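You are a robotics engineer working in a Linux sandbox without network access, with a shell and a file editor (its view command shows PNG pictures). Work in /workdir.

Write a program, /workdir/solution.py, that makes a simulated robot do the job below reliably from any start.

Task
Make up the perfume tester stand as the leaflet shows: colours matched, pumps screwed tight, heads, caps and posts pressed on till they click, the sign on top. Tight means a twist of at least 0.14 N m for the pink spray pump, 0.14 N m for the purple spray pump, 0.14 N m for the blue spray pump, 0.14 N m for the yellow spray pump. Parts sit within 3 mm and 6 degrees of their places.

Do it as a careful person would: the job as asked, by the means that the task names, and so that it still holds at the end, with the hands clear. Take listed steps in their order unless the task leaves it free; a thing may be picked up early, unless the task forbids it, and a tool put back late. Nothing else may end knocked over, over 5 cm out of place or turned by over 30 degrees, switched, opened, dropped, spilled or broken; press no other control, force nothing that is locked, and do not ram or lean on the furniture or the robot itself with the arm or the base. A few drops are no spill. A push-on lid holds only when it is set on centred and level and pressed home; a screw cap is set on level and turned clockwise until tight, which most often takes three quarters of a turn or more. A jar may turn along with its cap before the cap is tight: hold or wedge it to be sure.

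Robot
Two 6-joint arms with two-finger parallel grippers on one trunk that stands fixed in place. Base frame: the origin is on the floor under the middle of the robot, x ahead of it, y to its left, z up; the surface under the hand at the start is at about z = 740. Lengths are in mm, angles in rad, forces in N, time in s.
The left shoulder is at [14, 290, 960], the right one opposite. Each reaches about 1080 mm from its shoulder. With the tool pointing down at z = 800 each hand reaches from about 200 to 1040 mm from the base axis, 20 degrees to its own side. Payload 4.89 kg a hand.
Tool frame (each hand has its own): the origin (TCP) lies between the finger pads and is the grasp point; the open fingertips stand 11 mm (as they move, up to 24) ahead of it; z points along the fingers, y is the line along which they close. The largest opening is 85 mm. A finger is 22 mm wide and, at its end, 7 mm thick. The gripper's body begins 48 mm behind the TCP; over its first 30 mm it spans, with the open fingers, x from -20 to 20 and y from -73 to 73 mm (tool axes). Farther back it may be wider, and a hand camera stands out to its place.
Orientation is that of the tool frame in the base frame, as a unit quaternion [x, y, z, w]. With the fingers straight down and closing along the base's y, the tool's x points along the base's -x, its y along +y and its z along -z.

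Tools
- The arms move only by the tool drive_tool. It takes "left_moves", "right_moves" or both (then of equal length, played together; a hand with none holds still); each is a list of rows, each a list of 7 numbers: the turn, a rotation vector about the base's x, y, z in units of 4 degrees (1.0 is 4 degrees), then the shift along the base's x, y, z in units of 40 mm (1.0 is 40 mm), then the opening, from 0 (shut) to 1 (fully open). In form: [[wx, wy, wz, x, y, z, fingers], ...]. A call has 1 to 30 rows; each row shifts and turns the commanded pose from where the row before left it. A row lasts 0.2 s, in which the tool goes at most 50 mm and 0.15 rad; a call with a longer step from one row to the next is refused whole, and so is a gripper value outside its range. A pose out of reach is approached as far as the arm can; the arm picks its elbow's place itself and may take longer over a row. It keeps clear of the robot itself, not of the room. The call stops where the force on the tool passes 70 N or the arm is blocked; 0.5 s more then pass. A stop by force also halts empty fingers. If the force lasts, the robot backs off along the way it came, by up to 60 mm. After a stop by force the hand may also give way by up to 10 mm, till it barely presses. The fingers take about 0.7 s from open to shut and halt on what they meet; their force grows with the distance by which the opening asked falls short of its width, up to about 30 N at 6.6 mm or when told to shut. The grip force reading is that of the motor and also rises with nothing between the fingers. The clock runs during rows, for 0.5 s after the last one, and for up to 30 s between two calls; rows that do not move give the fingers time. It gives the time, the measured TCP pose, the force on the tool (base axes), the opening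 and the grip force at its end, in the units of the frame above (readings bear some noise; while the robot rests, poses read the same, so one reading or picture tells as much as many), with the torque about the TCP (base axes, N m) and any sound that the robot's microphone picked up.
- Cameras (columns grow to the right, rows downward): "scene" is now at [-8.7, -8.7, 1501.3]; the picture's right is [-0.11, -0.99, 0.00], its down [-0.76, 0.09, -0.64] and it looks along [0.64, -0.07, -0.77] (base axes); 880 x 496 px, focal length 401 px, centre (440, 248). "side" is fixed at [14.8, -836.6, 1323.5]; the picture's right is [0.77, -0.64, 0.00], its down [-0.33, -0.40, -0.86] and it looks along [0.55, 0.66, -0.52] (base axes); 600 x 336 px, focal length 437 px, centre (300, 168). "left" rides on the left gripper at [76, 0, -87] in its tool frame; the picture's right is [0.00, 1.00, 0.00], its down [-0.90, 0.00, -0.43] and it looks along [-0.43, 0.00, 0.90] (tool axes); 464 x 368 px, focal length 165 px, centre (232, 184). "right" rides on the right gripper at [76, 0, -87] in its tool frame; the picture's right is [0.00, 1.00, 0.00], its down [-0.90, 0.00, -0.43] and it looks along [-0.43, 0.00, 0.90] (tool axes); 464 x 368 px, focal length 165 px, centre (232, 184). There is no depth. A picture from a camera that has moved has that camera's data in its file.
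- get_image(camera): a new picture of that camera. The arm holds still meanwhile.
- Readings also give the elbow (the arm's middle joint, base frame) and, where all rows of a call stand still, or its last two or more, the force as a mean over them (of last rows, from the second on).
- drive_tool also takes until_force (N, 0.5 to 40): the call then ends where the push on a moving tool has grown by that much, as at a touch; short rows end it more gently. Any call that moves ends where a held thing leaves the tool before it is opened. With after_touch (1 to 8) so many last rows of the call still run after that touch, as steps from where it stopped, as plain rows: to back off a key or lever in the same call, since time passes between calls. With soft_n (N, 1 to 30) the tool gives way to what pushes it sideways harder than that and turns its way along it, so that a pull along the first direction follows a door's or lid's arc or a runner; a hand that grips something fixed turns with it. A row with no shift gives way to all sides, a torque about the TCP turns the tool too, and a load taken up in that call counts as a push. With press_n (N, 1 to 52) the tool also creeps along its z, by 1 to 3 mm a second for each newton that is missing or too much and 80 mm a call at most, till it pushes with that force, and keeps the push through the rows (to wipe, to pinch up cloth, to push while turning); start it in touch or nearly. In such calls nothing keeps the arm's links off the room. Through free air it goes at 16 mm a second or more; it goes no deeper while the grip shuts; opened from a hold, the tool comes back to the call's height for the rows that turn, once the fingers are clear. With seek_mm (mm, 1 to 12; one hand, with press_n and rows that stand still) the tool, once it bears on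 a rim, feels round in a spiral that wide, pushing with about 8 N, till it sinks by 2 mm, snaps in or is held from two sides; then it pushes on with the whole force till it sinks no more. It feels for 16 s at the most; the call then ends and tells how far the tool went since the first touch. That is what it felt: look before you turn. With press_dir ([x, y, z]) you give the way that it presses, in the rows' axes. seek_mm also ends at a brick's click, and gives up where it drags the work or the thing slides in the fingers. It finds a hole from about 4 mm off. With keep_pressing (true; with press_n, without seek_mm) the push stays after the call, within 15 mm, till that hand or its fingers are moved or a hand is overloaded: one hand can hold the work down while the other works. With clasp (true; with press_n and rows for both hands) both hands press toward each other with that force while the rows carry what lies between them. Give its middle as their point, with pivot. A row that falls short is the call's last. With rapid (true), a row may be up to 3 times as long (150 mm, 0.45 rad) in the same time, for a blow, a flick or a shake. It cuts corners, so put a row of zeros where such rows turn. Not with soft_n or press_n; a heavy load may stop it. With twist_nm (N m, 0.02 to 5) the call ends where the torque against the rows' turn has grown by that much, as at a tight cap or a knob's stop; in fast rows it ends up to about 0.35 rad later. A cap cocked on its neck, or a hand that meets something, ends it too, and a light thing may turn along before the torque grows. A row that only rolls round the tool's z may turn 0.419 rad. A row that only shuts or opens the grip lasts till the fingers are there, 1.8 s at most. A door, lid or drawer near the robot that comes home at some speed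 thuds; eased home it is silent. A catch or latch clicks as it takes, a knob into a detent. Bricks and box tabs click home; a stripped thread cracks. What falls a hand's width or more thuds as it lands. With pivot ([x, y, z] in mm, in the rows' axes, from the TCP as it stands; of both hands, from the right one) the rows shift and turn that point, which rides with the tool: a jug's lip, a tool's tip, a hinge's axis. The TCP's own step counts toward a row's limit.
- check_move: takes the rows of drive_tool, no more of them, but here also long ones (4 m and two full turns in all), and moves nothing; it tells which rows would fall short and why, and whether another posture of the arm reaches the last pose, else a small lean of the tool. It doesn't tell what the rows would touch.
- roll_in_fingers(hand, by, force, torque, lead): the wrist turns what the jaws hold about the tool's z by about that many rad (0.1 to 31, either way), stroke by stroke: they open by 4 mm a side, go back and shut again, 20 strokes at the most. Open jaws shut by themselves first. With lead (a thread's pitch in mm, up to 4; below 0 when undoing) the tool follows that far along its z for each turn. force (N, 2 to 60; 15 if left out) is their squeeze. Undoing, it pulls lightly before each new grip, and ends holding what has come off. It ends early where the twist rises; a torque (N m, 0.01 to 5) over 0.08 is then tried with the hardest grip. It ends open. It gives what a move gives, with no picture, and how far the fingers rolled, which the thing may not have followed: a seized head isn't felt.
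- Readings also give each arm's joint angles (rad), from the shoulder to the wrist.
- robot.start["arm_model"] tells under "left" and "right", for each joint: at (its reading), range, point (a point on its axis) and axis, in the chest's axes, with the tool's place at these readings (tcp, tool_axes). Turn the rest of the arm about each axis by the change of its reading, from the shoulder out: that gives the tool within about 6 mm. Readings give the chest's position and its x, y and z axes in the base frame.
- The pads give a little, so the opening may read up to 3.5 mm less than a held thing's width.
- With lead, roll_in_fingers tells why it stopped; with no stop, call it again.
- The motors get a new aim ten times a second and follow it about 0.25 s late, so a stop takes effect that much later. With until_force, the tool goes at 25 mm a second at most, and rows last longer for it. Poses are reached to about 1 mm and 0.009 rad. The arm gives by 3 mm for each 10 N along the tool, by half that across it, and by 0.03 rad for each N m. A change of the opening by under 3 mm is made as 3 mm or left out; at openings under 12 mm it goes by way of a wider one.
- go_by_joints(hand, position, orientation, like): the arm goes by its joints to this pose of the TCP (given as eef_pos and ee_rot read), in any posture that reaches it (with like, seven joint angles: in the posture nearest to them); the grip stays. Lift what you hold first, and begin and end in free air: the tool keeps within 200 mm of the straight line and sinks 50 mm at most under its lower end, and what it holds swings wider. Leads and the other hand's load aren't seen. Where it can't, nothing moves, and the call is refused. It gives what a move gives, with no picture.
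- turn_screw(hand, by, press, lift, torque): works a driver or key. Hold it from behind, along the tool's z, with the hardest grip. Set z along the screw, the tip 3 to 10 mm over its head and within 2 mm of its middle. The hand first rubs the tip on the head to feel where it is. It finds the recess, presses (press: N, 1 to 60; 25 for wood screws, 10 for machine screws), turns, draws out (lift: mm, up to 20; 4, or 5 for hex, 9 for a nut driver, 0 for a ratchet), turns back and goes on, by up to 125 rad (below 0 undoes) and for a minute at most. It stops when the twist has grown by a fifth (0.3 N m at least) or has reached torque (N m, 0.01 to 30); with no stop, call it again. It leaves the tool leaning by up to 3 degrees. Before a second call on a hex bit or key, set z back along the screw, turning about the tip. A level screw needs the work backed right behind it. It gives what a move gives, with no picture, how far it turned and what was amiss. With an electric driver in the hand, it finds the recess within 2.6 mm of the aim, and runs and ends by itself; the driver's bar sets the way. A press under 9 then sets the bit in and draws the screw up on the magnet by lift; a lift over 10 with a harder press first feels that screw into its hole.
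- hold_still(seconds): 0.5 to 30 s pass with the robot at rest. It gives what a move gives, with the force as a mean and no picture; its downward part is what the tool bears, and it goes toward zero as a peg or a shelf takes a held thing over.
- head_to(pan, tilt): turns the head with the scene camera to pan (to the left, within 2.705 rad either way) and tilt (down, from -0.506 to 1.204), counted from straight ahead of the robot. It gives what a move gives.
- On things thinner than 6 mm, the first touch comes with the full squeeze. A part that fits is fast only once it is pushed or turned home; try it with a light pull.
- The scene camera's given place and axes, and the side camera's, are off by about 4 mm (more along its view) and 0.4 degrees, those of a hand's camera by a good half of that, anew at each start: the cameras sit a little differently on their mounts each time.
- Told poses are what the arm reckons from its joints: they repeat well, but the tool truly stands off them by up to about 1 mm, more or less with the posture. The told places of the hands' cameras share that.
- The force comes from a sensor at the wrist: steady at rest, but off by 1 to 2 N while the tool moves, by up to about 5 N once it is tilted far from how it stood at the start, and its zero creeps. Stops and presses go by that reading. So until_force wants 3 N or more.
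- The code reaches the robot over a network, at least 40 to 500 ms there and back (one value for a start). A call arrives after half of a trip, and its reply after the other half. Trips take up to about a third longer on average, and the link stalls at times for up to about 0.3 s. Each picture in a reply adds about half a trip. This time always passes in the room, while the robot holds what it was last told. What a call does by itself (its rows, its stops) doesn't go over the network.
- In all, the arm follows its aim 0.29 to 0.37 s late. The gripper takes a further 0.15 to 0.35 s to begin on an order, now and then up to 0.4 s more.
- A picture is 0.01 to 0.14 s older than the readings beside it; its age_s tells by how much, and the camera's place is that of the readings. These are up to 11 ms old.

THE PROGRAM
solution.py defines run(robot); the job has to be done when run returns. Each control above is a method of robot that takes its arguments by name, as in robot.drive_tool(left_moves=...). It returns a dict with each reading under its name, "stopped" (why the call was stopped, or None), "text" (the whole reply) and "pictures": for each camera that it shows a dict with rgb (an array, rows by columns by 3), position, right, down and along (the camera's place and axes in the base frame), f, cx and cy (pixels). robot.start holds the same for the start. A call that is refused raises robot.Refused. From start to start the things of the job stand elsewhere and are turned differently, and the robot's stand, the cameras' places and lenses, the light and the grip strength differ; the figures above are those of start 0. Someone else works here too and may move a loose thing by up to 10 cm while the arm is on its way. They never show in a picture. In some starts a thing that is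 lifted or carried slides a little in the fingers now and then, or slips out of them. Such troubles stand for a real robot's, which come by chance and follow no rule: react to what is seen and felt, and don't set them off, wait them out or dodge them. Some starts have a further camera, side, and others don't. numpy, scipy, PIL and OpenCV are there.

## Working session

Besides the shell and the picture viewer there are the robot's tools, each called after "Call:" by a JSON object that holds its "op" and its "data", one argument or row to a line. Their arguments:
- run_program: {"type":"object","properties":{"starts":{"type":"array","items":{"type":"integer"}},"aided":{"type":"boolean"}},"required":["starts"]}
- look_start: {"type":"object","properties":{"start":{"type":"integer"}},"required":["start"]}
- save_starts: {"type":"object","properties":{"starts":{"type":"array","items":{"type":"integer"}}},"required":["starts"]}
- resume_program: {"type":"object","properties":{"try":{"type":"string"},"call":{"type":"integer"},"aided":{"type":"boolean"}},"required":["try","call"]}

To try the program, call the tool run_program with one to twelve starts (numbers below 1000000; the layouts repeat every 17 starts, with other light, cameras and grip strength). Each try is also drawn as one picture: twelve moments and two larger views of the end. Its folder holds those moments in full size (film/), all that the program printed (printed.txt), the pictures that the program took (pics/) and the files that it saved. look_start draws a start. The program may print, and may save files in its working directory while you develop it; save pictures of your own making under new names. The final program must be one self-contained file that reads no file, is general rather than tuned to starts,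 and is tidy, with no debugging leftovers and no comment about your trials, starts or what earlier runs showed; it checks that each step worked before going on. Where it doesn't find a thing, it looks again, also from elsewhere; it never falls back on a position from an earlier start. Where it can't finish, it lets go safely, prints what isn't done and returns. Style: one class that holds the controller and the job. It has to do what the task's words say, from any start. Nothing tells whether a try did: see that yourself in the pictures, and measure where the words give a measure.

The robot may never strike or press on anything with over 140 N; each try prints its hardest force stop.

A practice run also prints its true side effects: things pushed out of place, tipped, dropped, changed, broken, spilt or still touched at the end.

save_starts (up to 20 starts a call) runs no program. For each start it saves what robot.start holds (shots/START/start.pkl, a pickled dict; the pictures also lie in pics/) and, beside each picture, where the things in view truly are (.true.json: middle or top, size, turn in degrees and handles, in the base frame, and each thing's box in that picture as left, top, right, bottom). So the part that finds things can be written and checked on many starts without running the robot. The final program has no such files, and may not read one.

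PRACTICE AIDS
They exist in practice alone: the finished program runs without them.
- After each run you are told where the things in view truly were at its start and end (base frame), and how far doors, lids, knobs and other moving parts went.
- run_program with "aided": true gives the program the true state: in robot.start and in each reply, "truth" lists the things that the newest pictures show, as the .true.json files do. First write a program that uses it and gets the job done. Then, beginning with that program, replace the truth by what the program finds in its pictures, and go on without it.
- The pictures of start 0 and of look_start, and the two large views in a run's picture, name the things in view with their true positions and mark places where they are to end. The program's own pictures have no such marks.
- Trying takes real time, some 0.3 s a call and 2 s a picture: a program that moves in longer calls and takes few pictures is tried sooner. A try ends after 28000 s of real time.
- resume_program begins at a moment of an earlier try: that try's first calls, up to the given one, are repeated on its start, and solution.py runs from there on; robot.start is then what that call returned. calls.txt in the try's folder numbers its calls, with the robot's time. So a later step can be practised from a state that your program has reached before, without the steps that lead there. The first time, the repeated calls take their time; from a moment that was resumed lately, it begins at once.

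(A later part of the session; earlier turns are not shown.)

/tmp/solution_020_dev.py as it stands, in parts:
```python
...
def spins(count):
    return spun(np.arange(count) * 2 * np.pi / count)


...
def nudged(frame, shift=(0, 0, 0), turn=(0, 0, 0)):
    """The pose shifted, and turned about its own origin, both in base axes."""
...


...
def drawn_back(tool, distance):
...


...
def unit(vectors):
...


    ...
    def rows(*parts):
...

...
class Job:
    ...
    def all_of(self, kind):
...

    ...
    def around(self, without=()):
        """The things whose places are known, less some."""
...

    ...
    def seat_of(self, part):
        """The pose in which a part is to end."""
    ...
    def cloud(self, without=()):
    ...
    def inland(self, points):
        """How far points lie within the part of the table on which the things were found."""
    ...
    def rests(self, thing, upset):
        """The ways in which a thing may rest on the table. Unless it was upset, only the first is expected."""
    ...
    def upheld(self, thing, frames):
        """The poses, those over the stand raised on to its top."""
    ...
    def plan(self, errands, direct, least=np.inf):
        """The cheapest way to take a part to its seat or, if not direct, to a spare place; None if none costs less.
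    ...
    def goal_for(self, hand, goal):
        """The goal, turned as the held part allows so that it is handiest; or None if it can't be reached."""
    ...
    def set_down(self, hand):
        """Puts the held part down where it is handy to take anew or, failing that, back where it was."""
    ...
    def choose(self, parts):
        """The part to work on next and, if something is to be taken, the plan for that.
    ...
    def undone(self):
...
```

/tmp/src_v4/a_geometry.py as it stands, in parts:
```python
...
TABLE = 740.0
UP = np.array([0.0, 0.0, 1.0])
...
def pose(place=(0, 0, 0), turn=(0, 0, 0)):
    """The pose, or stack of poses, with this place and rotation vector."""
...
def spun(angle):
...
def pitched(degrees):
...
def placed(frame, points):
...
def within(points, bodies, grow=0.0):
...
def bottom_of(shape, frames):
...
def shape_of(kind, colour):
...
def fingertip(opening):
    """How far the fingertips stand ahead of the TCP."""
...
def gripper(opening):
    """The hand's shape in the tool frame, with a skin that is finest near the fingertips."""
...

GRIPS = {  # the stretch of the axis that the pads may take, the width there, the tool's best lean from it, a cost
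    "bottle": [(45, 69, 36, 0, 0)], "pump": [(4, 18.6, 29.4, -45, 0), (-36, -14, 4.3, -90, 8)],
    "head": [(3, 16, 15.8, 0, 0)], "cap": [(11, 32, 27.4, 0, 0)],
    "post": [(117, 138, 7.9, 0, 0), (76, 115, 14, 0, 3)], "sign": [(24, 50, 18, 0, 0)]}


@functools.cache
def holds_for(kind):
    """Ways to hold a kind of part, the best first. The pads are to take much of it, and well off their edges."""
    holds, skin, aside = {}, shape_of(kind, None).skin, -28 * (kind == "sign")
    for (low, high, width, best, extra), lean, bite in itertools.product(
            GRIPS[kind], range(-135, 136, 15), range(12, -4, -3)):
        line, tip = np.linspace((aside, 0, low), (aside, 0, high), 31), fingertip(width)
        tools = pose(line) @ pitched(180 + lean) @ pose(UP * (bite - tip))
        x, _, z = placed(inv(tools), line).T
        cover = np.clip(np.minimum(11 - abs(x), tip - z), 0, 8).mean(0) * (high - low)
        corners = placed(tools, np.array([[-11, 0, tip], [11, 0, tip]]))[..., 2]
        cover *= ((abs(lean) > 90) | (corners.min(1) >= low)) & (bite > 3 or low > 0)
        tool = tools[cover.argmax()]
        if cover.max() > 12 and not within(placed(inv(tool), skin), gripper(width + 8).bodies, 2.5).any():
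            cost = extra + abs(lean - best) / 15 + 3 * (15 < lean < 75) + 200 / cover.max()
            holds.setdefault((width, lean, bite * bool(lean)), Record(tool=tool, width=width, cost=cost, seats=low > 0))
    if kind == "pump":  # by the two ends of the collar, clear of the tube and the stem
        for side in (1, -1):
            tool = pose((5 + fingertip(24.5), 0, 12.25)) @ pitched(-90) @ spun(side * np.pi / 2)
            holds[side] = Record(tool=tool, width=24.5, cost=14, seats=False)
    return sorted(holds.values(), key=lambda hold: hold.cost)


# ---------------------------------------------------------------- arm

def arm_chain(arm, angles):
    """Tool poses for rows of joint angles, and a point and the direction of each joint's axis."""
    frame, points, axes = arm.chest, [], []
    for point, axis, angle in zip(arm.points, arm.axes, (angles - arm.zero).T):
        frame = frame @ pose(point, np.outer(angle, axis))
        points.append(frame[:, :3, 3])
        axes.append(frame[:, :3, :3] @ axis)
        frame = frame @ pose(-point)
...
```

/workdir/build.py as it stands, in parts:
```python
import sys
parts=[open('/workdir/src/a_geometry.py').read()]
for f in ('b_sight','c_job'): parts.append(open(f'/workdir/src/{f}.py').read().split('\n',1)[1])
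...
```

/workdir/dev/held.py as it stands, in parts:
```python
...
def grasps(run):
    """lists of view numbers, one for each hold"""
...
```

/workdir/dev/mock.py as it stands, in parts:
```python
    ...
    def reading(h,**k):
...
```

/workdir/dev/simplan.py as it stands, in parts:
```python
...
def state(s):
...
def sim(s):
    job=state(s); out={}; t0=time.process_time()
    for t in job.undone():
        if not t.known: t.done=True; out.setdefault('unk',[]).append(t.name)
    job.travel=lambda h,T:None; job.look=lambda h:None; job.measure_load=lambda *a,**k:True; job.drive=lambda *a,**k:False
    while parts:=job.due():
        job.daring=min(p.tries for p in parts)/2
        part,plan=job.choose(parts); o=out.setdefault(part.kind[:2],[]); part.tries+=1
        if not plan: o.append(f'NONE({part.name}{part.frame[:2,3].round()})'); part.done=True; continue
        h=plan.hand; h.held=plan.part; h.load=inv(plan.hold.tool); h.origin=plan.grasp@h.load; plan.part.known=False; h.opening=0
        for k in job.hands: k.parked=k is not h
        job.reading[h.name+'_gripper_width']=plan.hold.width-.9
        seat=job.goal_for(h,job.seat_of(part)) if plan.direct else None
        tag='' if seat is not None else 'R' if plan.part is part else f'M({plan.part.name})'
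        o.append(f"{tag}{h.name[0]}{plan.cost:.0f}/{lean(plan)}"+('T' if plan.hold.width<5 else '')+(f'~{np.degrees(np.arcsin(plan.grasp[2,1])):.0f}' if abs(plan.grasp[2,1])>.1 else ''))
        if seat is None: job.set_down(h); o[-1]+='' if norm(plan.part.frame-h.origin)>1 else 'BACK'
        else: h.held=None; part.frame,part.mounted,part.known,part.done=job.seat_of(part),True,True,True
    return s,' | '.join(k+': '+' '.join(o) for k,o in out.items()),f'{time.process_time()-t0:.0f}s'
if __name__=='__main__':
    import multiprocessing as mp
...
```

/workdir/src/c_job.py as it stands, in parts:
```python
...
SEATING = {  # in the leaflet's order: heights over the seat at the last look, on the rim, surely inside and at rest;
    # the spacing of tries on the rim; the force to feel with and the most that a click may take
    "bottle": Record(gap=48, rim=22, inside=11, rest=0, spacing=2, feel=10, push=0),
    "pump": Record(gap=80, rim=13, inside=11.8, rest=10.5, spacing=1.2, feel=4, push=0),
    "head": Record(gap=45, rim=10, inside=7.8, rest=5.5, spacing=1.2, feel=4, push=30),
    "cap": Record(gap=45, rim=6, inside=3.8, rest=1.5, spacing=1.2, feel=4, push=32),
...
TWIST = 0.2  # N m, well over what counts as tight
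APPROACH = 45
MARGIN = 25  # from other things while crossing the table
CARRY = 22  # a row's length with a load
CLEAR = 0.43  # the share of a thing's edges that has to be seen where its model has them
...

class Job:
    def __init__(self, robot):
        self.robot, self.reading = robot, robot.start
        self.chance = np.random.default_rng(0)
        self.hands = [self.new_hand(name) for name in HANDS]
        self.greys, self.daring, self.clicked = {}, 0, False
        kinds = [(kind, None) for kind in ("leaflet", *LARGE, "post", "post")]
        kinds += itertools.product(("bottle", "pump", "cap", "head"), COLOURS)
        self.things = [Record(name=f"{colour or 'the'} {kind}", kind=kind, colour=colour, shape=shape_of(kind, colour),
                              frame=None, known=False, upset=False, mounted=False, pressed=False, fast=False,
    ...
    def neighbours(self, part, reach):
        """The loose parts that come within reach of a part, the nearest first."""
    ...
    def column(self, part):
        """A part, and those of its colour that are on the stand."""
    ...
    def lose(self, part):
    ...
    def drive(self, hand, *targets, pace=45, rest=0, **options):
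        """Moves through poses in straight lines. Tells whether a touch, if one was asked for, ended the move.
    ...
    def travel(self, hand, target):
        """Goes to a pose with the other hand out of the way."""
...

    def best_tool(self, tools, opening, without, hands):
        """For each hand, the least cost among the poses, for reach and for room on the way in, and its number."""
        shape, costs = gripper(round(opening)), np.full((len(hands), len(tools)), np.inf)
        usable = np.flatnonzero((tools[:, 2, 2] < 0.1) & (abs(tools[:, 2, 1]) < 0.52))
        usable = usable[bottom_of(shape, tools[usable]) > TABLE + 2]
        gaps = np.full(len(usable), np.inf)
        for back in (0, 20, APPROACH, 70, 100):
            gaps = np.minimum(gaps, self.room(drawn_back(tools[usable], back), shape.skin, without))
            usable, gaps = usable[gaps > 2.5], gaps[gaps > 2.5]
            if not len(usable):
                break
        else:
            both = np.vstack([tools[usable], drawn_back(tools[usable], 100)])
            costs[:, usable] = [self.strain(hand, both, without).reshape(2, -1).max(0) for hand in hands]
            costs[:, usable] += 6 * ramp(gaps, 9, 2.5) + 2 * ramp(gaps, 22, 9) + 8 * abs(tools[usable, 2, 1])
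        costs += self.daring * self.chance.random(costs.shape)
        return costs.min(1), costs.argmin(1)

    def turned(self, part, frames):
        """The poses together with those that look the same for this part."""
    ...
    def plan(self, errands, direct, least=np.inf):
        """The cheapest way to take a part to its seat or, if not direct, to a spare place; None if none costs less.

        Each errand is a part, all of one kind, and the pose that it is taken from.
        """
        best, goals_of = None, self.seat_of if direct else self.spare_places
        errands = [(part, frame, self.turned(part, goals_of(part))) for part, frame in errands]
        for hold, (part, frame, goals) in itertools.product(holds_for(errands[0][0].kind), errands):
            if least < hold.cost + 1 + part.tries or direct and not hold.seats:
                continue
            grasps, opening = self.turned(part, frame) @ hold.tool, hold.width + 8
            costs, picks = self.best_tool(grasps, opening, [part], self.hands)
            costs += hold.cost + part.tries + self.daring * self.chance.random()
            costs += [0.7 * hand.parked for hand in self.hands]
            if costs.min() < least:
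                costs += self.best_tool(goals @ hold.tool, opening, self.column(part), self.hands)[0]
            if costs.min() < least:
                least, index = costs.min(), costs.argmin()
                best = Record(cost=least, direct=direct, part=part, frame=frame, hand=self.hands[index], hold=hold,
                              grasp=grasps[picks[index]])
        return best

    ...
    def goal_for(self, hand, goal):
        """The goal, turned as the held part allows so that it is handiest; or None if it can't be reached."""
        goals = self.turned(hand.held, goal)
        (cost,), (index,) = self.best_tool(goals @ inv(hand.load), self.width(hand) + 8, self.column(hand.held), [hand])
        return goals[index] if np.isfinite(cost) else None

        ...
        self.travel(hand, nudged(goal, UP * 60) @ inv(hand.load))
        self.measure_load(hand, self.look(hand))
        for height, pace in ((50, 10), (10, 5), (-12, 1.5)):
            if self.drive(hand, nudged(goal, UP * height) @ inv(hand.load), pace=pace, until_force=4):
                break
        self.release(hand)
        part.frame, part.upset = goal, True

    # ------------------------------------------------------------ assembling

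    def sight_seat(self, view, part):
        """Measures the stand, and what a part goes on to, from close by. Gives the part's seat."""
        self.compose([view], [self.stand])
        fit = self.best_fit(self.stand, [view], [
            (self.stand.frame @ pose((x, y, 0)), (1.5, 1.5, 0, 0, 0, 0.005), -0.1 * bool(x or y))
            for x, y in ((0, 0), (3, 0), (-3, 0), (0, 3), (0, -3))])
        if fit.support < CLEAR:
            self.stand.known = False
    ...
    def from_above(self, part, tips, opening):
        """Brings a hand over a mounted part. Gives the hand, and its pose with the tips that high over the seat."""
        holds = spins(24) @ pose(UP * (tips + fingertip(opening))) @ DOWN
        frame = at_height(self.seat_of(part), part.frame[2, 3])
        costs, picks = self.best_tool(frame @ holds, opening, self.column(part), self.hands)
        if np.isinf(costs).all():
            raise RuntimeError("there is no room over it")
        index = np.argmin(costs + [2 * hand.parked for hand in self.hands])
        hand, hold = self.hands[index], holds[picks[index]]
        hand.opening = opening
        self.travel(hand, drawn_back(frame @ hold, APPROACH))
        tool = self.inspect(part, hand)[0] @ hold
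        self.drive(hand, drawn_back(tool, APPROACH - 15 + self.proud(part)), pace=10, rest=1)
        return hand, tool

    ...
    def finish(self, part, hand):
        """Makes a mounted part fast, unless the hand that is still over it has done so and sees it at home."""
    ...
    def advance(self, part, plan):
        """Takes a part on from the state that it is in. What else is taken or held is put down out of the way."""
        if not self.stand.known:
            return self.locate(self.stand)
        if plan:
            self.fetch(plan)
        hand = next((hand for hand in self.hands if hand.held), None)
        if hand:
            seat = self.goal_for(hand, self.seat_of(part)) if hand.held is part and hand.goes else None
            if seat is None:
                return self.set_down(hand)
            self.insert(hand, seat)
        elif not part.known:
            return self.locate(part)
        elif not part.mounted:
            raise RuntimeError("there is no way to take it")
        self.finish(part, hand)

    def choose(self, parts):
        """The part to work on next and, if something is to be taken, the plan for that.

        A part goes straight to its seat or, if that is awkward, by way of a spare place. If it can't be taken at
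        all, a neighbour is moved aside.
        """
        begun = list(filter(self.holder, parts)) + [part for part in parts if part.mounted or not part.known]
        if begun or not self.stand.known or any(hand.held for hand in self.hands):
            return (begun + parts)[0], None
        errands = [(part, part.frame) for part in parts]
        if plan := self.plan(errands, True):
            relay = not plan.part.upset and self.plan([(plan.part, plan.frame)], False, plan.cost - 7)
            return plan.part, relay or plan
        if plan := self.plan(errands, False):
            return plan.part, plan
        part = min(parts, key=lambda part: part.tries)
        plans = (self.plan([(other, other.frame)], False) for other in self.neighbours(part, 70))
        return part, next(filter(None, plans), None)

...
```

```bash
cd /workdir; export OMP_NUM_THREADS=1 OPENBLAS_NUM_THREADS=1; cp -r src /tmp/src_v5; (time python dev/simplan.py $(seq 0 16)) > /tmp/simplan_old.txt 2>&1; cat /tmp/simplan_old.txt
```

```text
0 bo: r2/0 l2/0 l2/0 l2/0 | pu: r6/-45 r6/-60 r7/-60 r7/-60 | he: r3/0 r3/0 r3/0 r4/0 | ca: r2/0 r2/0 r2/0 r2/0 | po: l3/0 l4/0 | si: l2/0 33s
1 bo: l1/0 l1/0 l1/0 l2/0 | pu: r5/-45 r5/-30 r6/-60 r8/-45 | he: r3/0 r3/0 r4/0 r4/0 | ca: r2/0 r2/0 r2/0 r2/0 | po: l3/0 l2/0 | si: l1/0 43s
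2 bo: l1/0 l1/0 l2/0 l2/0 | pu: Rr11/-90~15 l6/-45 Rl11/-90T l5/-45 Rl13/-90T~-15 l5/-45 Rr16/-105T~-15 l6/-45 | he: r4/0 r3/0 r3/0 r7/-15 | ca: r2/0 r2/0 r2/0 r2/0 | po: l3/0 l4/-15 | si: r2/0 68s
3 bo: l2/0 l2/0 l3/0 l2/-15 | pu: r6/-45 r6/-60 Rr6/-75 l6/-45 Rr7/-75 l5/-45 | he: r4/0 r3/0 r3/0 r3/0 | ca: r2/0 r2/0 r2/0 r2/0 | po: l3/0 l4/-15 | si: r2/0 56s
4 bo: l1/0 l2/0 l2/0 l2/0 | pu: r6/-60 r7/-60 r8/-60 r8/-60 | he: r3/0 r4/0 r3/0 r3/0 | ca: r2/0 r2/0 r2/0 r2/0 | po: l3/0 l4/-15 | si: l2/0 33s
5 bo: l1/0 l1/0 l2/0 l2/15 | pu: r6/-45 r5/-45 r7/-60 r8/-60 | he: r3/0 r3/0 r3/0 r4/0 | ca: r2/0 r2/0 r2/0 r2/0 | po: l3/0 l2/0 | si: l1/0 27s
6 bo: l2/0 l2/0 r2/0 r2/0 | pu: r6/-45 r6/-60 r13/-60 Rr5/-75 r7/-45 | he: r3/0 r3/0 r4/0 r10/0 | ca: r2/0 r2/0 r2/0 r2/0 | po: l3/0 r6/-30 | si: r4/-15 69s
7 bo: l1/0 l1/0 l2/0 l2/0 | pu: r6/-45 Rr8/-90 r5/-45 Rr6/-90 r5/-45 Rr6/-75 l6/-45 | he: l3/0 r4/0 r3/0 r3/0 | ca: r2/0 r2/0 r2/0 r2/0 | po: l3/0 l3/0 | si: l1/0 76s
8 bo: l1/0 l1/0 l1/0 l2/0 | pu: r5/-45 r5/-60 r6/-60 Rr7/-90 r6/-45 | he: r4/0 r3/0 r3/0 r3/0 | ca: r2/0 l2/0 r2/0 r3/0 | po: l3/0 l3/0 | si: l1/0 40s
9 bo: l1/0 l2/0 l2/0 l3/-15 | pu: r6/-45 r6/-45 r7/-45 r13/-45 | he: r3/0 r3/0 r3/0 r5/-15 | ca: r2/0 r2/0 r3/15 r4/15 | po: l3/0 l3/0 | si: r2/0 39s
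10 bo: l2/0 r2/0 l2/0 l3/-15 | pu: r5/-45 r7/-60 Rr7/-90 r5/-45 l16/-60 | he: r4/0 r3/0 r3/0 r3/0 | ca: r2/0 r2/0 r2/0 r2/0 | po: l3/0 l3/0 | si: l1/0 47s
11 bo: r2/0 r2/0 r1/0 l4/0 | pu: r6/-60 Rr6/-75 l6/-45 Rr8/-90 r5/-45 Rr8/-105 r6/-60 | he: r3/0 r3/0 r3/0 r3/0 | ca: r2/0 r2/0 r2/0 r2/0 | po: l3/0 l4/-15 | si: r2/0 84s
12 bo: l2/0 l2/0 l2/0 r2/0 | pu: r6/-45 l6/-60 r12/75 r11/-60 | he: r3/0 r3/0 r3/0 r5/-15 | ca: r2/0 r2/0 r2/0 r2/0 | po: l3/0 l4/-15 | si: l2/0 47s
13 bo: l1/0 l2/0 l2/0 l4/0 | pu: l8/-45 r8/-60 r13/-75 Rr5/-75 r7/-45 | he: r3/0 r3/0 r3/0 r3/0 | ca: r2/0 r2/0 r2/0 r3/15 | po: l3/0 l3/0 | si: l2/0 60s
14 bo: l2/0 l2/0 l2/0 r2/0 | pu: r5/-45 r5/-45 r6/-60 r10/-75 | he: r3/0 r3/0 r3/0 r10/15 | ca: r2/0 r2/0 r2/0 r2/0 | po: l3/0 l3/0 | si: l2/0 33s
15 bo: l1/0 l1/0 l2/0 l2/0 | pu: r7/-45 r7/-60 Rr12/90 l6/-45 Rr16/90 r6/-45 | he: r3/0 r3/0 r4/0 r5/-15 | ca: r2/0 r2/0 r2/0 r2/0 | po: l3/0 l3/0 | si: l2/0 55s
16 bo: l1/0 l1/0 l1/0 l3/-15 | pu: r6/-60 r7/-60 Rr7/-90 l5/-45 Rr16/90 l6/-45 | he: r4/0 r3/0 r3/0 r4/0 | ca: r2/0 r2/0 r3/0 r4/-15 | po: l3/0 l3/-15 | si: r4/-30 74s

real	7m48.790s
user	14m44.401s
sys	0m1.745s
```

```bash
cd /workdir; export OMP_NUM_THREADS=1 OPENBLAS_NUM_THREADS=1; python - <<'E'
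import re
p='src/a_geometry.py'; s=open(p).read()
a=s.index('GRIPS = {'); b=s.index('# ---------------------------------------------------------------- arm')
s=s[:a]+'''GRIPS = {  # the stretch of the axis that the pads may take, the width there, the tool's best lean from it, a cost
    "bottle": [(45, 69, 36, 0, 0)],
    "pump": [(4, 18.6, 29.4, -45, 0), (-36, -14, 4.3, -90, 8), (-54, -40, 4.3, -90, 12)],
    "head": [(3, 16, 15.8, 0, 0)], "cap": [(11, 32, 27.4, 0, 0)],
    "post": [(117, 138, 7.9, 0, 0), (76, 115, 14, 0, 3)], "sign": [(24, 50, 18, 0, 0)]}
ENDS = {  # the length of what may be held by its two ends, and how far the fingertips then reach past its axis
    "pump": (24.5, -5), "head": (16.1, 4), "cap": (32, 9)}


@functools.cache
def holds_for(kind):
    """Ways to hold a kind of part, the best first. The pads are to take much of it, and well off their edges.

    Some serve only to move it: with them a finger would foul the seat, or the camera wouldn't see it.
    """
    holds, skin, aside = {}, shape_of(kind, None).skin, -28 * (kind == "sign")
    for (low, high, width, best, extra), lean, bite in itertools.product(
            GRIPS[kind], range(-165, 181, 15), range(12, -4, -3)):
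        line, tip = np.linspace((aside, 0, low), (aside, 0, high), 31), fingertip(width)
        tools = pose(line) @ pitched(180 + lean) @ pose(UP * (bite - tip))
        x, _, z = placed(inv(tools), line).T
        cover = np.clip(np.minimum(11 - abs(x), tip - z), 0, 8).mean(0) * (high - low) * (bite > 3 or low > 0)
        lowest, highest = np.sort(placed(tools, np.array([[-11, 0, tip], [11, 0, tip]]))[..., 2]).T
        for penalty, fits in ((0, lowest >= low), (4, lowest >= low - 7), (6, highest <= high - 3)):
            tool, taken = tools[(cover * fits).argmax()], (cover * fits).max()
            if taken > 12 and not within(placed(inv(tool), skin), gripper(width + 8).bodies, 2.5).any():
                cost = extra + penalty + abs(lean - best) / 15 + 3 * (15 < lean < 75) + 200 / taken
                holds.setdefault((width, lean, bite * bool(lean), lowest[(cover * fits).argmax()] // 3), Record(
                    tool=tool, width=width, cost=cost, seats=low > 0 and penalty < 6 and -90 <= lean <= 45))
    if kind in ENDS:
        width, bite = ENDS[kind]
        for side, shift in itertools.product((1, -1), (0, 7, -7)):
            tool = pose((fingertip(width) - bite, shift, width / 2)) @ pitched(-90) @ spun(side * np.pi / 2)
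            holds[side, shift] = Record(tool=tool, width=width, cost=14 + abs(shift) / 2, seats=False)
    return sorted(holds.values(), key=lambda hold: hold.cost)


'''+s[b:]
open(p,'w').write(s)
p='src/c_job.py'; s=open(p).read()
s=s.replace("CARRY = 22  #","CARRY = 15  #")
s=s.replace('''    def best_tool(self, tools, opening, without, hands):
        """For each hand, the least cost among the poses, for reach and for room on the way in, and its number."""''','''    def best_tool(self, tools, opening, without, hands, drop=0):
        """For each hand, the least cost among the poses, for reach and for room on the way in, and its number.

        The table may stop the fingers short of a pose by as much as their load may drop.
        """''')
s=s.replace("bottom_of(shape, tools[usable]) > TABLE + 2]","bottom_of(shape, tools[usable]) > TABLE + 1.5 - drop]")
s=s.replace("costs += self.best_tool(goals @ hold.tool, opening, self.column(part), self.hands)[0]","costs += self.best_tool(goals @ hold.tool, opening, self.column(part), self.hands, DROP)[0]")
s=s.replace('''        goals = self.turned(hand.held, goal)
        (cost,), (index,) = self.best_tool(goals @ inv(hand.load), self.width(hand) + 8, self.column(hand.held), [hand])
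''','''        goals, column = self.turned(hand.held, goal), self.column(hand.held)
        (cost,), (index,) = self.best_tool(goals @ inv(hand.load), self.width(hand) + 8, column, [hand], DROP)
''')
s=s.replace("APPROACH = 45\n","APPROACH = 45\nDROP = 6  # the most by which a part may be let go over the table\n")
open(p,'w').write(s)
E
cat > /tmp/h.py <<'E'
import sys; sys.path[:0]=['/workdir/dev']
from simplan import *
for k in SEATING:
    t=time.time(); H=holds_for(k); print(k,len(H),sum(h.seats for h in H),round(time.time()-t,1))
for h in holds_for('head'):
    T=h.tool; tip=fingertip(h.width); c=placed(T,np.array([[-11,0,tip],[11,0,tip]]))
    l=round(np.degrees(np.arctan2(-T[0,2],-T[2,2])))
    if l<=-45 and c[:,0].max()<6.2 or abs(l)>=120 and c[:,2].max()<14.6 and abs(c[:,0]).max()<12.2: print('  ',l,round(h.cost,1),h.seats,c[:,[0,2]].round(1).tolist())
E
python /tmp/h.py
```

```text
bottle 185 99 0.4
pump 458 93 0.4
head 228 83 0.1
cap 265 95 0.2
post 182 116 0.5
sign 99 73 0.9
   -90 9.5 True [[6.0, 25.3], [6.0, 3.3]]
   -105 11.7 False [[0.1, 24.4], [5.7, 3.1]]
   -90 12.0 True [[3.0, 25.3], [3.0, 3.3]]
   -90 12.7 True [[6.0, 20.5], [6.0, -1.5]]
   -75 13.7 True [[5.7, 17.6], [0.1, -3.6]]
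   -75 14.3 True [[5.7, 24.5], [0.1, 3.3]]
   -90 15.1 True [[3.0, 19.2], [3.0, -2.8]]
   -105 15.6 False [[0.1, 23.5], [5.7, 2.3]]
   -120 16.1 False [[-5.5, 25.5], [5.5, 6.5]]
   180 16.2 False [[-11.0, 13.0], [11.0, 13.0]]
   -75 16.6 False [[5.7, 12.8], [0.1, -8.4]]
   -60 16.7 True [[5.5, 15.1], [-5.5, -3.9]]
   -45 17.0 True [[5.7, 12.9], [-9.9, -2.7]]
   -60 18.1 False [[5.5, 13.0], [-5.5, -6.1]]
   -135 19.0 False [[-9.9, 21.7], [5.7, 6.1]]
   180 22.2 False [[-11.0, 13.0], [11.0, 13.0]]
   180 22.2 False [[-11.0, 12.9], [11.0, 12.9]]
   180 22.2 False [[-11.0, 12.9], [11.0, 12.9]]
   180 22.2 False [[-11.0, 12.9], [11.0, 12.9]]
   -105 22.6 False [[-2.8, 26.2], [2.8, 4.9]]
   -165 24.2 False [[-9.1, 12.9], [12.2, 7.2]]
   165 24.2 False [[-12.2, 7.2], [9.1, 12.9]]
   -165 25.2 False [[-9.8, 12.6], [11.4, 7.0]]
   165 25.2 False [[-11.4, 7.0], [9.8, 12.6]]
   -165 25.4 False [[-10.6, 12.8], [10.6, 7.1]]
   165 25.4 False [[-10.6, 7.1], [10.6, 12.8]]
   -165 25.5 False [[-11.4, 12.9], [9.8, 7.2]]
   165 25.5 False [[-9.8, 7.2], [11.4, 12.9]]
   -150 32.3 False [[-8.0, 12.8], [11.0, 1.8]]
   150 32.3 False [[-11.0, 1.8], [8.0, 12.8]]
```

```bash
cd /workdir; export OMP_NUM_THREADS=1 OPENBLAS_NUM_THREADS=1; python - <<'E'
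p='src/a_geometry.py'; s=open(p).read()
a=s.index('GRIPS = {'); b=s.index('# ---------------------------------------------------------------- arm')
s=s[:a]+'''GRIPS = {  # the stretch of the axis that the pads may take, the width there, the tool's best lean from it, a cost
    "bottle": [(42, 69, 36, 0, 0)],
    "pump": [(1, 18.6, 29.4, -45, 0), (-39, -14, 4.3, -90, 8), (-55, -40, 4.3, -90, 12)],
    "head": [(0, 16, 15.8, 0, 0)], "cap": [(8, 32, 27.4, 0, 0)],
    "post": [(114, 138, 7.9, 0, 0), (73, 115, 14, 0, 3)], "sign": [(21, 50, 18, 0, 0)]}
ENDS = {  # the length of what may be held by its two ends, and how far the fingertips then reach past its axis
    "pump": (24.5, -5), "head": (16.1, 4), "cap": (32, 9)}


@functools.cache
def holds_for(kind):
    """Ways to hold a kind of part, the best first. The pads are to take much of it, and well off their edges.

    Some serve only to move it: with them a finger would foul the seat, or the camera wouldn't see it.
    """
    holds, skin, aside = {}, shape_of(kind, None).skin, -28 * (kind == "sign")
    for (low, high, width, best, extra), lean, bite in itertools.product(
            GRIPS[kind], range(-165, 181, 15), range(12, -4, -3)):
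        line, tip = np.linspace((aside, 0, low), (aside, 0, high), 61), fingertip(width)
        tools = pose(line) @ pitched(180 + lean) @ pose(UP * (bite - tip))
        x, _, z = placed(inv(tools), line).T
        cover = np.clip(np.minimum(11 - abs(x), tip - z), 0, 8).mean(0) * (high - low) * (bite > 3 or low >= 0)
        lowest, highest = np.sort(placed(tools, np.array([[-11, 0, tip], [11, 0, tip]]))[..., 2]).T
        for penalty, fits in ((0, lowest >= low + 3), (4, lowest >= low - 4), (6, highest <= high - 2)):
            index = (cover * fits).argmax()
            tool, taken = tools[index], cover[index] * fits[index]
            if taken > 12 and not within(placed(inv(tool), skin), gripper(width + 8).bodies, 2.5).any():
                cost = extra + penalty + abs(lean - best) / 15 + 3 * (15 < lean < 75) + 200 / taken
                hold = Record(tool=tool, width=width, cost=cost, seats=low >= 0 and penalty < 6 and -90 <= lean <= 45)
                holds.setdefault((width, lean, bite * bool(lean % 180), (lowest[index] - low) // 3), hold)
    if kind in ENDS:
        width, bite = ENDS[kind]
        for side, shift in itertools.product((1, -1), (0, 7, -7)):
            tool = pose((fingertip(width) - bite, shift, width / 2)) @ pitched(-90) @ spun(side * np.pi / 2)
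            holds[side, shift] = Record(tool=tool, width=width, cost=14 + abs(shift) / 2, seats=False)
    return sorted(holds.values(), key=lambda hold: hold.cost)


'''+s[b:]
open(p,'w').write(s)
E
python /tmp/h.py; cat > /tmp/h2.py <<'E'
import sys; sys.path[:0]=[sys.argv[1]]
from a_geometry import *
for k in GRIPS:
    out=[]
    for h in holds_for(k)[:9]:
        T=h.tool; tip=fingertip(h.width); c=placed(T,np.array([[-11,0,tip],[11,0,tip]]))
        out.append(f"{np.degrees(np.arctan2(-T[0,2],-T[2,2])):.0f}:{h.cost:.1f}@{c[:,0].mean():.1f},{c[:,2].min():.1f}")
    print(k,*out)
E
python /tmp/h2.py /tmp/src_v5;  python /tmp/h2.py src
```

```text
bottle 195 99 0.4
pump 449 95 0.4
head 276 84 0.1
cap 273 104 0.2
post 198 123 0.5
sign 106 75 0.9
   -90 9.4 True [[6.0, 25.1], [6.0, 3.1]]
   -105 11.6 False [[0.1, 24.5], [5.7, 3.2]]
   -90 11.9 True [[3.0, 25.1], [3.0, 3.1]]
   -90 12.3 True [[6.0, 19.0], [6.0, -3.0]]
   -75 13.2 True [[5.7, 17.3], [0.1, -3.9]]
   -90 14.2 True [[3.0, 19.0], [3.0, -3.0]]
   -75 14.2 True [[5.7, 24.5], [0.1, 3.3]]
   -90 15.1 False [[6.0, 13.9], [6.0, -8.1]]
   -105 15.1 False [[0.1, 21.3], [5.7, 0.0]]
   -75 15.4 False [[5.7, 13.8], [0.1, -7.4]]
   -120 16.0 False [[-5.5, 22.1], [5.5, 3.0]]
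   -45 16.2 True [[5.7, 11.8], [-9.9, -3.8]]
   -60 16.6 True [[5.5, 15.1], [-5.5, -3.9]]
   -90 17.4 False [[3.0, 13.9], [3.0, -8.1]]
   -60 18.0 False [[5.5, 11.4], [-5.5, -7.7]]
   -135 18.0 False [[-9.9, 21.1], [5.7, 5.6]]
   120 18.5 False [[-10.7, -5.2], [0.3, 13.9]]
   -120 18.5 False [[-0.3, 13.9], [10.7, -5.2]]
   135 20.2 False [[-12.0, -1.7], [3.5, 13.9]]
   -135 20.2 False [[-3.5, 13.9], [12.0, -1.7]]
   -165 20.4 False [[-9.1, 14.0], [12.2, 8.3]]
   165 20.4 False [[-12.2, 8.3], [9.1, 14.0]]
   180 20.5 False [[-11.0, 13.9], [11.0, 13.9]]
   -165 20.6 False [[-9.8, 13.7], [11.4, 8.1]]
   165 20.6 False [[-11.4, 8.1], [9.8, 13.7]]
   -165 20.7 False [[-10.6, 13.8], [10.6, 8.1]]
   165 20.7 False [[-10.6, 8.1], [10.6, 13.8]]
   -165 20.8 False [[-11.4, 13.8], [9.8, 8.1]]
   165 20.8 False [[-9.8, 8.1], [11.4, 13.8]]
   -105 20.9 False [[0.1, 13.8], [5.7, -7.4]]
   -150 21.2 False [[-8.0, 14.0], [11.0, 3.0]]
   150 21.2 False [[-11.0, 3.0], [8.0, 14.0]]
   -105 22.4 False [[-2.8, 26.1], [2.8, 4.8]]
   -150 22.7 False [[-9.5, 13.8], [9.5, 2.8]]
   150 22.7 False [[-9.5, 2.8], [9.5, 13.8]]
   -135 23.2 False [[-5.7, 13.9], [9.9, -1.7]]
   135 23.2 False [[-9.9, -1.7], [5.7, 13.9]]
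   120 23.9 False [[-8.1, -5.1], [2.9, 14.0]]
   -120 23.9 False [[-2.9, 14.0], [8.1, -5.1]]
   -150 24.3 False [[-11.0, 13.8], [8.0, 2.8]]
   150 24.3 False [[-8.0, 2.8], [11.0, 13.8]]
   -75 26.4 False [[2.8, 11.2], [-2.8, -10.1]]
   135 29.7 False [[-7.8, -1.6], [7.8, 13.9]]
   -135 29.7 False [[-7.8, 13.9], [7.8, -1.6]]
bottle -0:1.3@0.0,45.0 -15:2.5@2.3,45.5 15:2.5@-2.3,45.5 -15:2.5@3.1,45.8 15:2.5@-3.1,45.8 -15:2.5@1.6,45.2 15:2.5@-1.6,45.2 -15:2.6@0.8,45.7 15:2.6@-0.8,45.7
pump -45:3.5@6.4,4.5 -60:4.0@7.8,4.1 -45:4.7@4.2,4.1 -30:4.7@4.5,4.3 -75:4.9@8.7,4.2 -30:5.0@3.0,4.0 -15:5.0@3.1,4.2 -15:5.1@2.3,4.1 -60:5.1@5.2,4.1
head -0:2.8@0.0,3.1 -15:4.9@2.3,3.2 15:4.9@-2.3,3.2 -15:4.9@1.6,3.0 15:4.9@-1.6,3.0 -15:5.2@0.8,3.3 15:5.2@-0.8,3.3 -15:5.3@0.0,3.2 15:5.3@0.0,3.2
cap -0:1.5@0.0,11.6 15:2.7@-3.1,11.3 -15:2.7@3.1,11.3 -15:2.8@2.3,11.4 15:2.8@-2.3,11.4 -15:2.8@1.6,11.5 15:2.8@-1.6,11.5 -15:2.9@0.8,11.6 15:2.9@-0.8,11.6
post -0:1.8@0.0,120.0 -15:2.7@3.1,117.3 15:2.7@-3.1,117.3 -15:2.8@2.3,117.4 15:2.8@-2.3,117.4 -15:2.8@1.6,117.5 15:2.8@-1.6,117.5 -15:2.9@0.8,117.6 15:2.9@-0.8,117.6
sign -0:1.2@-28.0,24.1 -15:2.3@-24.9,24.3 15:2.3@-31.1,24.3 -15:2.3@-25.7,24.6 15:2.3@-30.3,24.6 -15:2.3@-26.4,24.0 15:2.3@-29.6,24.0 -15:2.4@-27.2,24.3 15:2.4@-28.8,24.3
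bottle -0:1.3@0.0,45.3 -15:2.4@3.1,45.1 15:2.4@-3.1,45.1 -15:2.4@2.3,45.3 15:2.4@-2.3,45.3 -15:2.5@1.6,45.1 15:2.5@-1.6,45.1 -15:2.5@0.8,45.3 15:2.5@-0.8,45.3
pump -45:3.4@6.4,4.2 -60:4.0@7.8,4.3 -30:4.6@4.5,4.1 -45:4.8@4.2,4.2 -75:4.9@8.7,4.2 -15:5.0@3.1,4.2 -60:5.0@5.2,4.0 -30:5.1@3.0,4.1 -15:5.1@2.3,4.1
head -0:2.8@0.0,3.2 -15:4.8@2.3,3.1 15:4.8@-2.3,3.1 -15:4.9@1.6,3.1 15:4.9@-1.6,3.1 -15:5.0@0.8,3.1 15:5.0@-0.8,3.1 -15:5.1@0.0,3.0 15:5.1@0.0,3.0
cap -0:1.5@0.0,11.2 15:2.7@-3.1,11.2 -15:2.7@3.1,11.2 -15:2.7@2.3,11.3 15:2.7@-2.3,11.3 15:2.8@-1.6,11.4 -15:2.8@1.6,11.4 -15:2.8@0.8,11.1 15:2.8@-0.8,11.1
post -15:2.7@3.1,117.2 15:2.7@-3.1,117.2 -15:2.7@2.3,117.3 15:2.7@-2.3,117.3 -15:2.8@1.6,117.4 15:2.8@-1.6,117.4 -15:2.8@0.8,117.1 15:2.8@-0.8,117.1 15:2.9@0.0,117.2
sign -0:1.2@-28.0,24.5 -15:2.3@-24.9,24.4 15:2.3@-31.1,24.4 15:2.3@-30.3,24.4 -15:2.3@-25.7,24.4 -15:2.4@-26.4,24.4 15:2.4@-29.6,24.4 -15:2.4@-27.2,24.4 15:2.4@-28.8,24.4
```

```bash
cd /workdir; export OMP_NUM_THREADS=1 OPENBLAS_NUM_THREADS=1; sed -i 's/"post": \[(114, 138, 7.9, 0, 0), (73, 115/"post": [(116, 138, 7.9, 0, 0), (73, 115/' src/a_geometry.py; python /tmp/h2.py src | grep post
cat > dev/stress2.py <<'E'
"""upset parts at random places: does planning get them to the seat?  stress2.py n mode kind:rest ..."""
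import sys; sys.path[:0]=['/workdir/dev']
from simplan import *
def scene(kind,ri,seed,mode):
    rng=np.random.default_rng(seed); job=state(seed%17)
    order=list(SEATING)
    for t in job.undone():
        if t.known and order.index(t.kind)<order.index(kind): t.frame,t.mounted,t.done=job.seat_of(t),True,True
    same=[t for t in job.all_of(kind) if t.known]; part=same[0]; part.upset=True; rest=job.rests(part,True)[ri]
    others=job.around([part]); cloud=job.cloud([part])
    while True:
        F=pose(rng.uniform((430,-620,0),(940,420,0)))@spun(rng.uniform(0,7))@rest
        F=job.upheld(part,F[None])[0]; on=F[2,3]>rest[2,3]+1
        if on!=(mode=='on') or job.inland(F[:3,3])<-20: continue
        P=placed(F,part.shape.skin[::2])
        if any(within(placed(inv(o.frame),P+(0,0,.6)),o.shape.bodies).any() for o in others): continue
        if mode=='on': gap,near=0,'stand'; break
        gaps=[cKDTree(placed(o.frame,o.shape.skin)).query(P,distance_upper_bound=60)[0].min() for o in others]; i=np.argmin(gaps); gap,near=gaps[i],others[i].kind
        if mode=='wall' and gap<3 or mode=='any': break
    part.frame=F
    return job,part,near,gap
def one(a):
    kind,ri,seed,mode=a; job,part,near,gap=scene(*a); F=part.frame; t0=time.process_time(); o=[]
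    job.travel=lambda h,T:None; job.look=lambda h:None; job.measure_load=lambda *a,**k:True; job.drive=lambda *a,**k:False
    ok=False
    for _ in range(5):
        job.daring=part.tries/2; plan=job.choose([part])[1]; part.tries+=1
        if not plan: o.append('NONE'); break
        h=plan.hand; h.held=plan.part; h.load=inv(plan.hold.tool); h.origin=plan.grasp@h.load; plan.part.known=False; h.opening=0
        for k in job.hands: k.parked=k is not h
        job.reading[h.name+'_gripper_width']=plan.hold.width-.9
        seat=job.goal_for(h,job.seat_of(part)) if plan.direct else None
        tag='' if seat is not None else 'R' if plan.part is part else f'M{plan.part.kind}'
        o.append(f"{tag}{plan.cost:.0f}/{lean(plan)}"+('E' if abs(plan.hold.tool[2,1])>.5 else 'T' if plan.hold.width<5 else ''))
        if seat is not None: ok=True; break
        job.set_down(h); o[-1]+=('^' if plan.part.frame[2,2]>.9 else '_') if norm(plan.part.frame-h.origin)>1 else 'BACK'
    return ok,seed,' '.join(o),near,round(gap),F[:2,3].round(),round(time.process_time()-t0)
if __name__=='__main__':
    import multiprocessing as mp
    n,mode=int(sys.argv[1]),sys.argv[2]
    with mp.Pool(2) as p:
        for k in sys.argv[3:]:
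            kind,ri=k.split(':'); R=p.map(one,[(kind,int(ri),s,mode) for s in range(n)],1)
            print(k,mode,f'{sum(r[0] for r in R)}/{n}','t',max(r[-1] for r in R),' | '.join(r[2] for r in R if r[0]))
            for r in R:
                if not r[0]: print('    ',*r[1:])
            sys.stdout.flush()
E
timeout 570 python dev/stress2.py 8 any head:1 head:2 cap:1 cap:2 post:0
```

```text
post -0:1.7@0.0,119.0 -15:3.0@3.1,119.2 15:3.0@-3.1,119.2 -15:3.0@2.3,119.1 15:3.0@-2.3,119.1 -15:3.0@1.6,119.1 15:3.0@-1.6,119.1 -15:3.1@0.8,119.1 15:3.1@-0.8,119.1
head:1 any 5/8 t 15 23/-75 | 19/-75 | 18/-75 | Msign3/0^ 27/-75 | Msign1/0^ 17/-75
     1 NONE stand 4 [598. 200.] 4
     3 NONE rack 7 [ 805. -502.] 4
     4 NONE leaflet 59 [911. -88.] 4
head:2 any 5/8 t 59 R31/-135_ 16/-75 | R30/150_ 16/-75 | R21/135_ 16/-75 | Msign3/0^ R33/135BACK R35/-135_ 20/-75 | Msign1/0^ R25/-120_ 19/-75
     0 Mcap2/0^ NONE rack 18 [ 755. -339.] 32
     3 Mcap2/0^ R37/150BACK NONE rack 17 [ 805. -502.] 37
     4 NONE leaflet 53 [911. -88.] 7multiprocessing.pool.RemoteTraceback: 
"""
Traceback (most recent call last):
  File "/workdir/dev/stress2.py", line 37, in one
    return ok,seed,' '.join(o),near,round(gap),F[:2,3].round(),round(time.process_time()-t0)
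                                    ~~~~~^^^^^
OverflowError: cannot convert float infinity to integer
"""

The above exception was the direct cause of the following exception:

Traceback (most recent call last):
  File "/workdir/dev/stress2.py", line 43, in <module>
    kind,ri=k.split(':'); R=p.map(one,[(kind,int(ri),s,mode) for s in range(n)],1)
                            ~~~~~^^^^^^^^^^^^^^^^^^^^^^^^^^^^^^^^^^^^^^^^^^^^^^^^^
OverflowError: cannot convert float infinity to integer
```

```bash
cd /workdir; export OMP_NUM_THREADS=1 OPENBLAS_NUM_THREADS=1; python - <<'E'
p='src/c_job.py'; s=open(p).read()
def rep(a,b):
    global s
    assert s.count(a)==1,(s.count(a),a); s=s.replace(a,b)
rep('''    def best_tool(self, tools, opening, without, hands, drop=0):
        """For each hand, the least cost among the poses, for reach and for room on the way in, and its number.
''','''    def rate(self, tools, opening, without, hands, drop=0):
        """For each hand and pose, a cost for reach and for room on the way in.
''')
rep('''        costs += self.daring * self.chance.random(costs.shape)
        return costs.min(1), costs.argmin(1)
''','''        return costs + self.daring * self.chance.random(costs.shape)
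''')
rep('''            costs, picks = self.best_tool(grasps, opening, [part], self.hands)
            costs += hold.cost + part.tries + self.daring * self.chance.random()
            costs += [0.7 * hand.parked for hand in self.hands]
            if costs.min() < least:
                costs += self.best_tool(goals @ hold.tool, opening, self.column(part), self.hands, DROP)[0]
            if costs.min() < least:
                least, index = costs.min(), costs.argmin()
                best = Record(cost=least, direct=direct, part=part, frame=frame, hand=self.hands[index], hold=hold,
                              grasp=grasps[picks[index]])
''','''            costs = self.rate(grasps, opening, [part], self.hands) + [[0.7 * hand.parked] for hand in self.hands]
            costs += hold.cost + part.tries + self.daring * self.chance.random()
            if costs.min() < least:
                costs += self.rate(goals @ hold.tool, opening, self.column(part), self.hands, DROP).min(1)[:, None]
            if costs.min() < least:
                least, (hand, grasp) = costs.min(), cheapest(costs, self.hands, grasps)
                best = Record(cost=least, direct=direct, part=part, frame=frame, hand=hand, hold=hold, grasp=grasp)
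''')
rep('''        goals, column = self.turned(hand.held, goal), self.column(hand.held)
        (cost,), (index,) = self.best_tool(goals @ inv(hand.load), self.width(hand) + 8, column, [hand], DROP)
        return goals[index] if np.isfinite(cost) else None
''','''        goals = self.turned(hand.held, goal)
        costs = self.rate(goals @ inv(hand.load), self.width(hand) + 8, self.column(hand.held), [hand], DROP)
        return goals[costs.argmin()] if np.isfinite(costs).any() else None
''')
rep('''        costs, picks = self.best_tool(frame @ holds, opening, self.column(part), self.hands)
        if np.isinf(costs).all():
            raise RuntimeError("there is no room over it")
        index = np.argmin(costs + [2 * hand.parked for hand in self.hands])
        hand, hold = self.hands[index], holds[picks[index]]
''','''        costs = self.rate(frame @ holds, opening, self.column(part), self.hands)
        if np.isinf(costs).all():
            raise RuntimeError("there is no room over it")
        hand, hold = cheapest(costs + [[2 * hand.parked] for hand in self.hands], self.hands, holds)
''')
rep('''class Job:
''','''def cheapest(costs, rows, columns):
    row, column = np.unravel_index(costs.argmin(), costs.shape)
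    return rows[row], columns[column]


class Job:
''')
rep('''    # ------------------------------------------------------------ assembling
''','''    def ways_out(self, part):
        """The shifts along which a part is free to slide to where it has more room, the best first."""
        points = placed(part.frame, part.shape.skin[::len(part.shape.skin) // 60])
        shifts = (spun(self.chance.random()) @ spins(24))[:, None, :3, 0] * np.arange(10, 121, 10)[:, None]
        moved = points + shifts[:, :, None]
        struck = np.any([within(placed(inv(thing.frame), moved.reshape(-1, 3)), thing.shape.bodies, -2)
                         for thing in self.around([part])], 0).reshape(moved.shape[:3]).any(2)
        room = np.minimum(self.cloud([part]).query(moved)[0], np.minimum(self.inland(moved) + 50, 35)).mean(2)
        free = (struck.cumsum(1) == 0) & (np.arange(12) % 3 == 2)
        return shifts[free][np.argsort((norm(shifts, axis=2) / 15 - room)[free])]

    def plan_shove(self, part):
        """A hand, the pose of its shut fingers behind a part, and the shift that pushes the part into the open."""
        points = placed(part.frame, part.shape.skin)
        middle, bottom = points.mean(0), points[:, 2].min()
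        stances = np.array([pose((0, aside, bottom - middle[2] + 3 + abs(lean) / 6)) @ spin @ pitched(180 + lean)
                            for aside in (0, 8, -8) for spin in spins(4) for lean in range(-40, 41, 20)])
        for shift in self.ways_out(part):
            frame = pose(middle, UP * np.arctan2(shift[1], shift[0]))
            along, across, _ = placed(inv(frame), points).T
            tools = drawn_back(frame @ pose((along[abs(across) < 16].min() - 20, 0, 0)) @ stances, fingertip(0))
            costs, shift = self.rate(tools, 0, [], self.hands), shift + 10 * unit(shift)
            for share in np.linspace(1, 0, int(norm(shift) / 15), endpoint=False):
                if (usable := np.isfinite(costs).any(0)).any():
                    costs[:, usable] += self.rate(nudged(tools[usable], shift * share), 0, [part], self.hands)
            if np.isfinite(costs).any():
                return *cheapest(costs, self.hands, tools), shift
        raise RuntimeError("there is no way to take it")

    def shove(self, part):
        """Gently pushes a part that can't be taken where it lies. It is to be looked for afterwards."""
        hand, tool, shift = self.plan_shove(part)
        hand.opening = 0
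        self.travel(hand, drawn_back(tool, 100))
        self.lose(part)
        if not self.drive(hand, tool, pace=5, rest=1, until_force=5):
            self.drive(hand, nudged(tool, shift), pace=4, rest=1, until_force=5)
            self.drive(hand, nudged(hand.aim, -5 * unit(shift)), pace=5)
        self.drive(hand, drawn_back(hand.aim, APPROACH), pace=15, rest=1)

    # ------------------------------------------------------------ assembling
''')
rep('''            raise RuntimeError("there is no way to take it")
        self.finish(part, hand)''','''            return self.shove(part)
        self.finish(part, hand)''')
rep('''        plans = (self.plan([(other, other.frame)], False) for other in self.neighbours(part, 70))
''','''        others = [] if part.upset and part.tries % 3 else self.neighbours(part, 70)
        plans = (self.plan([(other, other.frame)], False) for other in others)
''')
open(p,'w').write(s)
p='dev/stress2.py'; s=open(p).read()
rep("        if not plan: o.append('NONE'); break\n","""        if not plan:
            try: hand,tool,shift=job.plan_shove(part)
            except RuntimeError: o.append('NONE'); continue
            o.append(f'S{norm(shift)-10:.0f}/{np.degrees(np.arccos(-tool[2,2])):.0f}'); G=nudged(part.frame,shift-10*unit(shift))
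            part.frame=job.upheld(part,G[None])[0]; continue
""")
rep("round(gap),","round(min(gap,99)),"); rep("range(5):\n","range(6):\n"); rep("part.upset=True;","part.upset=True; part.tries=1;")
open(p,'w').write(s)
E
grep -n best_tool src/*.py dev/inject.py dev/simplan.py dev/mock.py; timeout 570 python dev/stress2.py 10 wall head:1 post:0
```

```text
head:1 wall 10/10 t 67 23/-75 | R22/105_ 19/-75 | R28/90E_ 18/-75 | 25/-75 | R28/90E_ 19/-75 | 26/-75 | S30/20 S90/40 R23/90_ 21/-75 | S90/20 R19/90E_ 20/-75 | R23/-105_ 18/-75 | S60/20 R15/-105_ 21/-75
post:0 wall 9/10 t 254 30/-75 | 37/-75 | R21/-90_ 31/-75 | R28/-90_ 29/-75 | R19/90_ 30/-75 | R30/90_ 32/-75 | 34/-75 | R32/-105_ 28/-75 | S30/20 S30/20 33/-75
     6 R33/105_ R13/-90_ R14/-90_ R18/90_ R17/-90_ R19/90_ stand 2 [531. -24.] 254
```

```bash
cd /workdir; export OMP_NUM_THREADS=1 OPENBLAS_NUM_THREADS=1; sed -i 's/> TABLE + 1.5 - drop\]/> TABLE + 0.9 - drop]/' src/c_job.py; (python dev/stress2.py 17 any post:0; python dev/stress2.py 10 wall post:0 bottle:1 pump:1 cap:1 head:2 head:0; python dev/stress2.py 10 on pump:1 head:1 cap:1 post:0 bottle:1; python dev/stress2.py 10 any cap:1 cap:2 head:1 head:2) > /tmp/stress.txt 2>&1; cat /tmp/stress.txt
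```

```text
Still running in the background as job /tmp/bash_jobs.1000/0426d2795314 (pid 11130).
```

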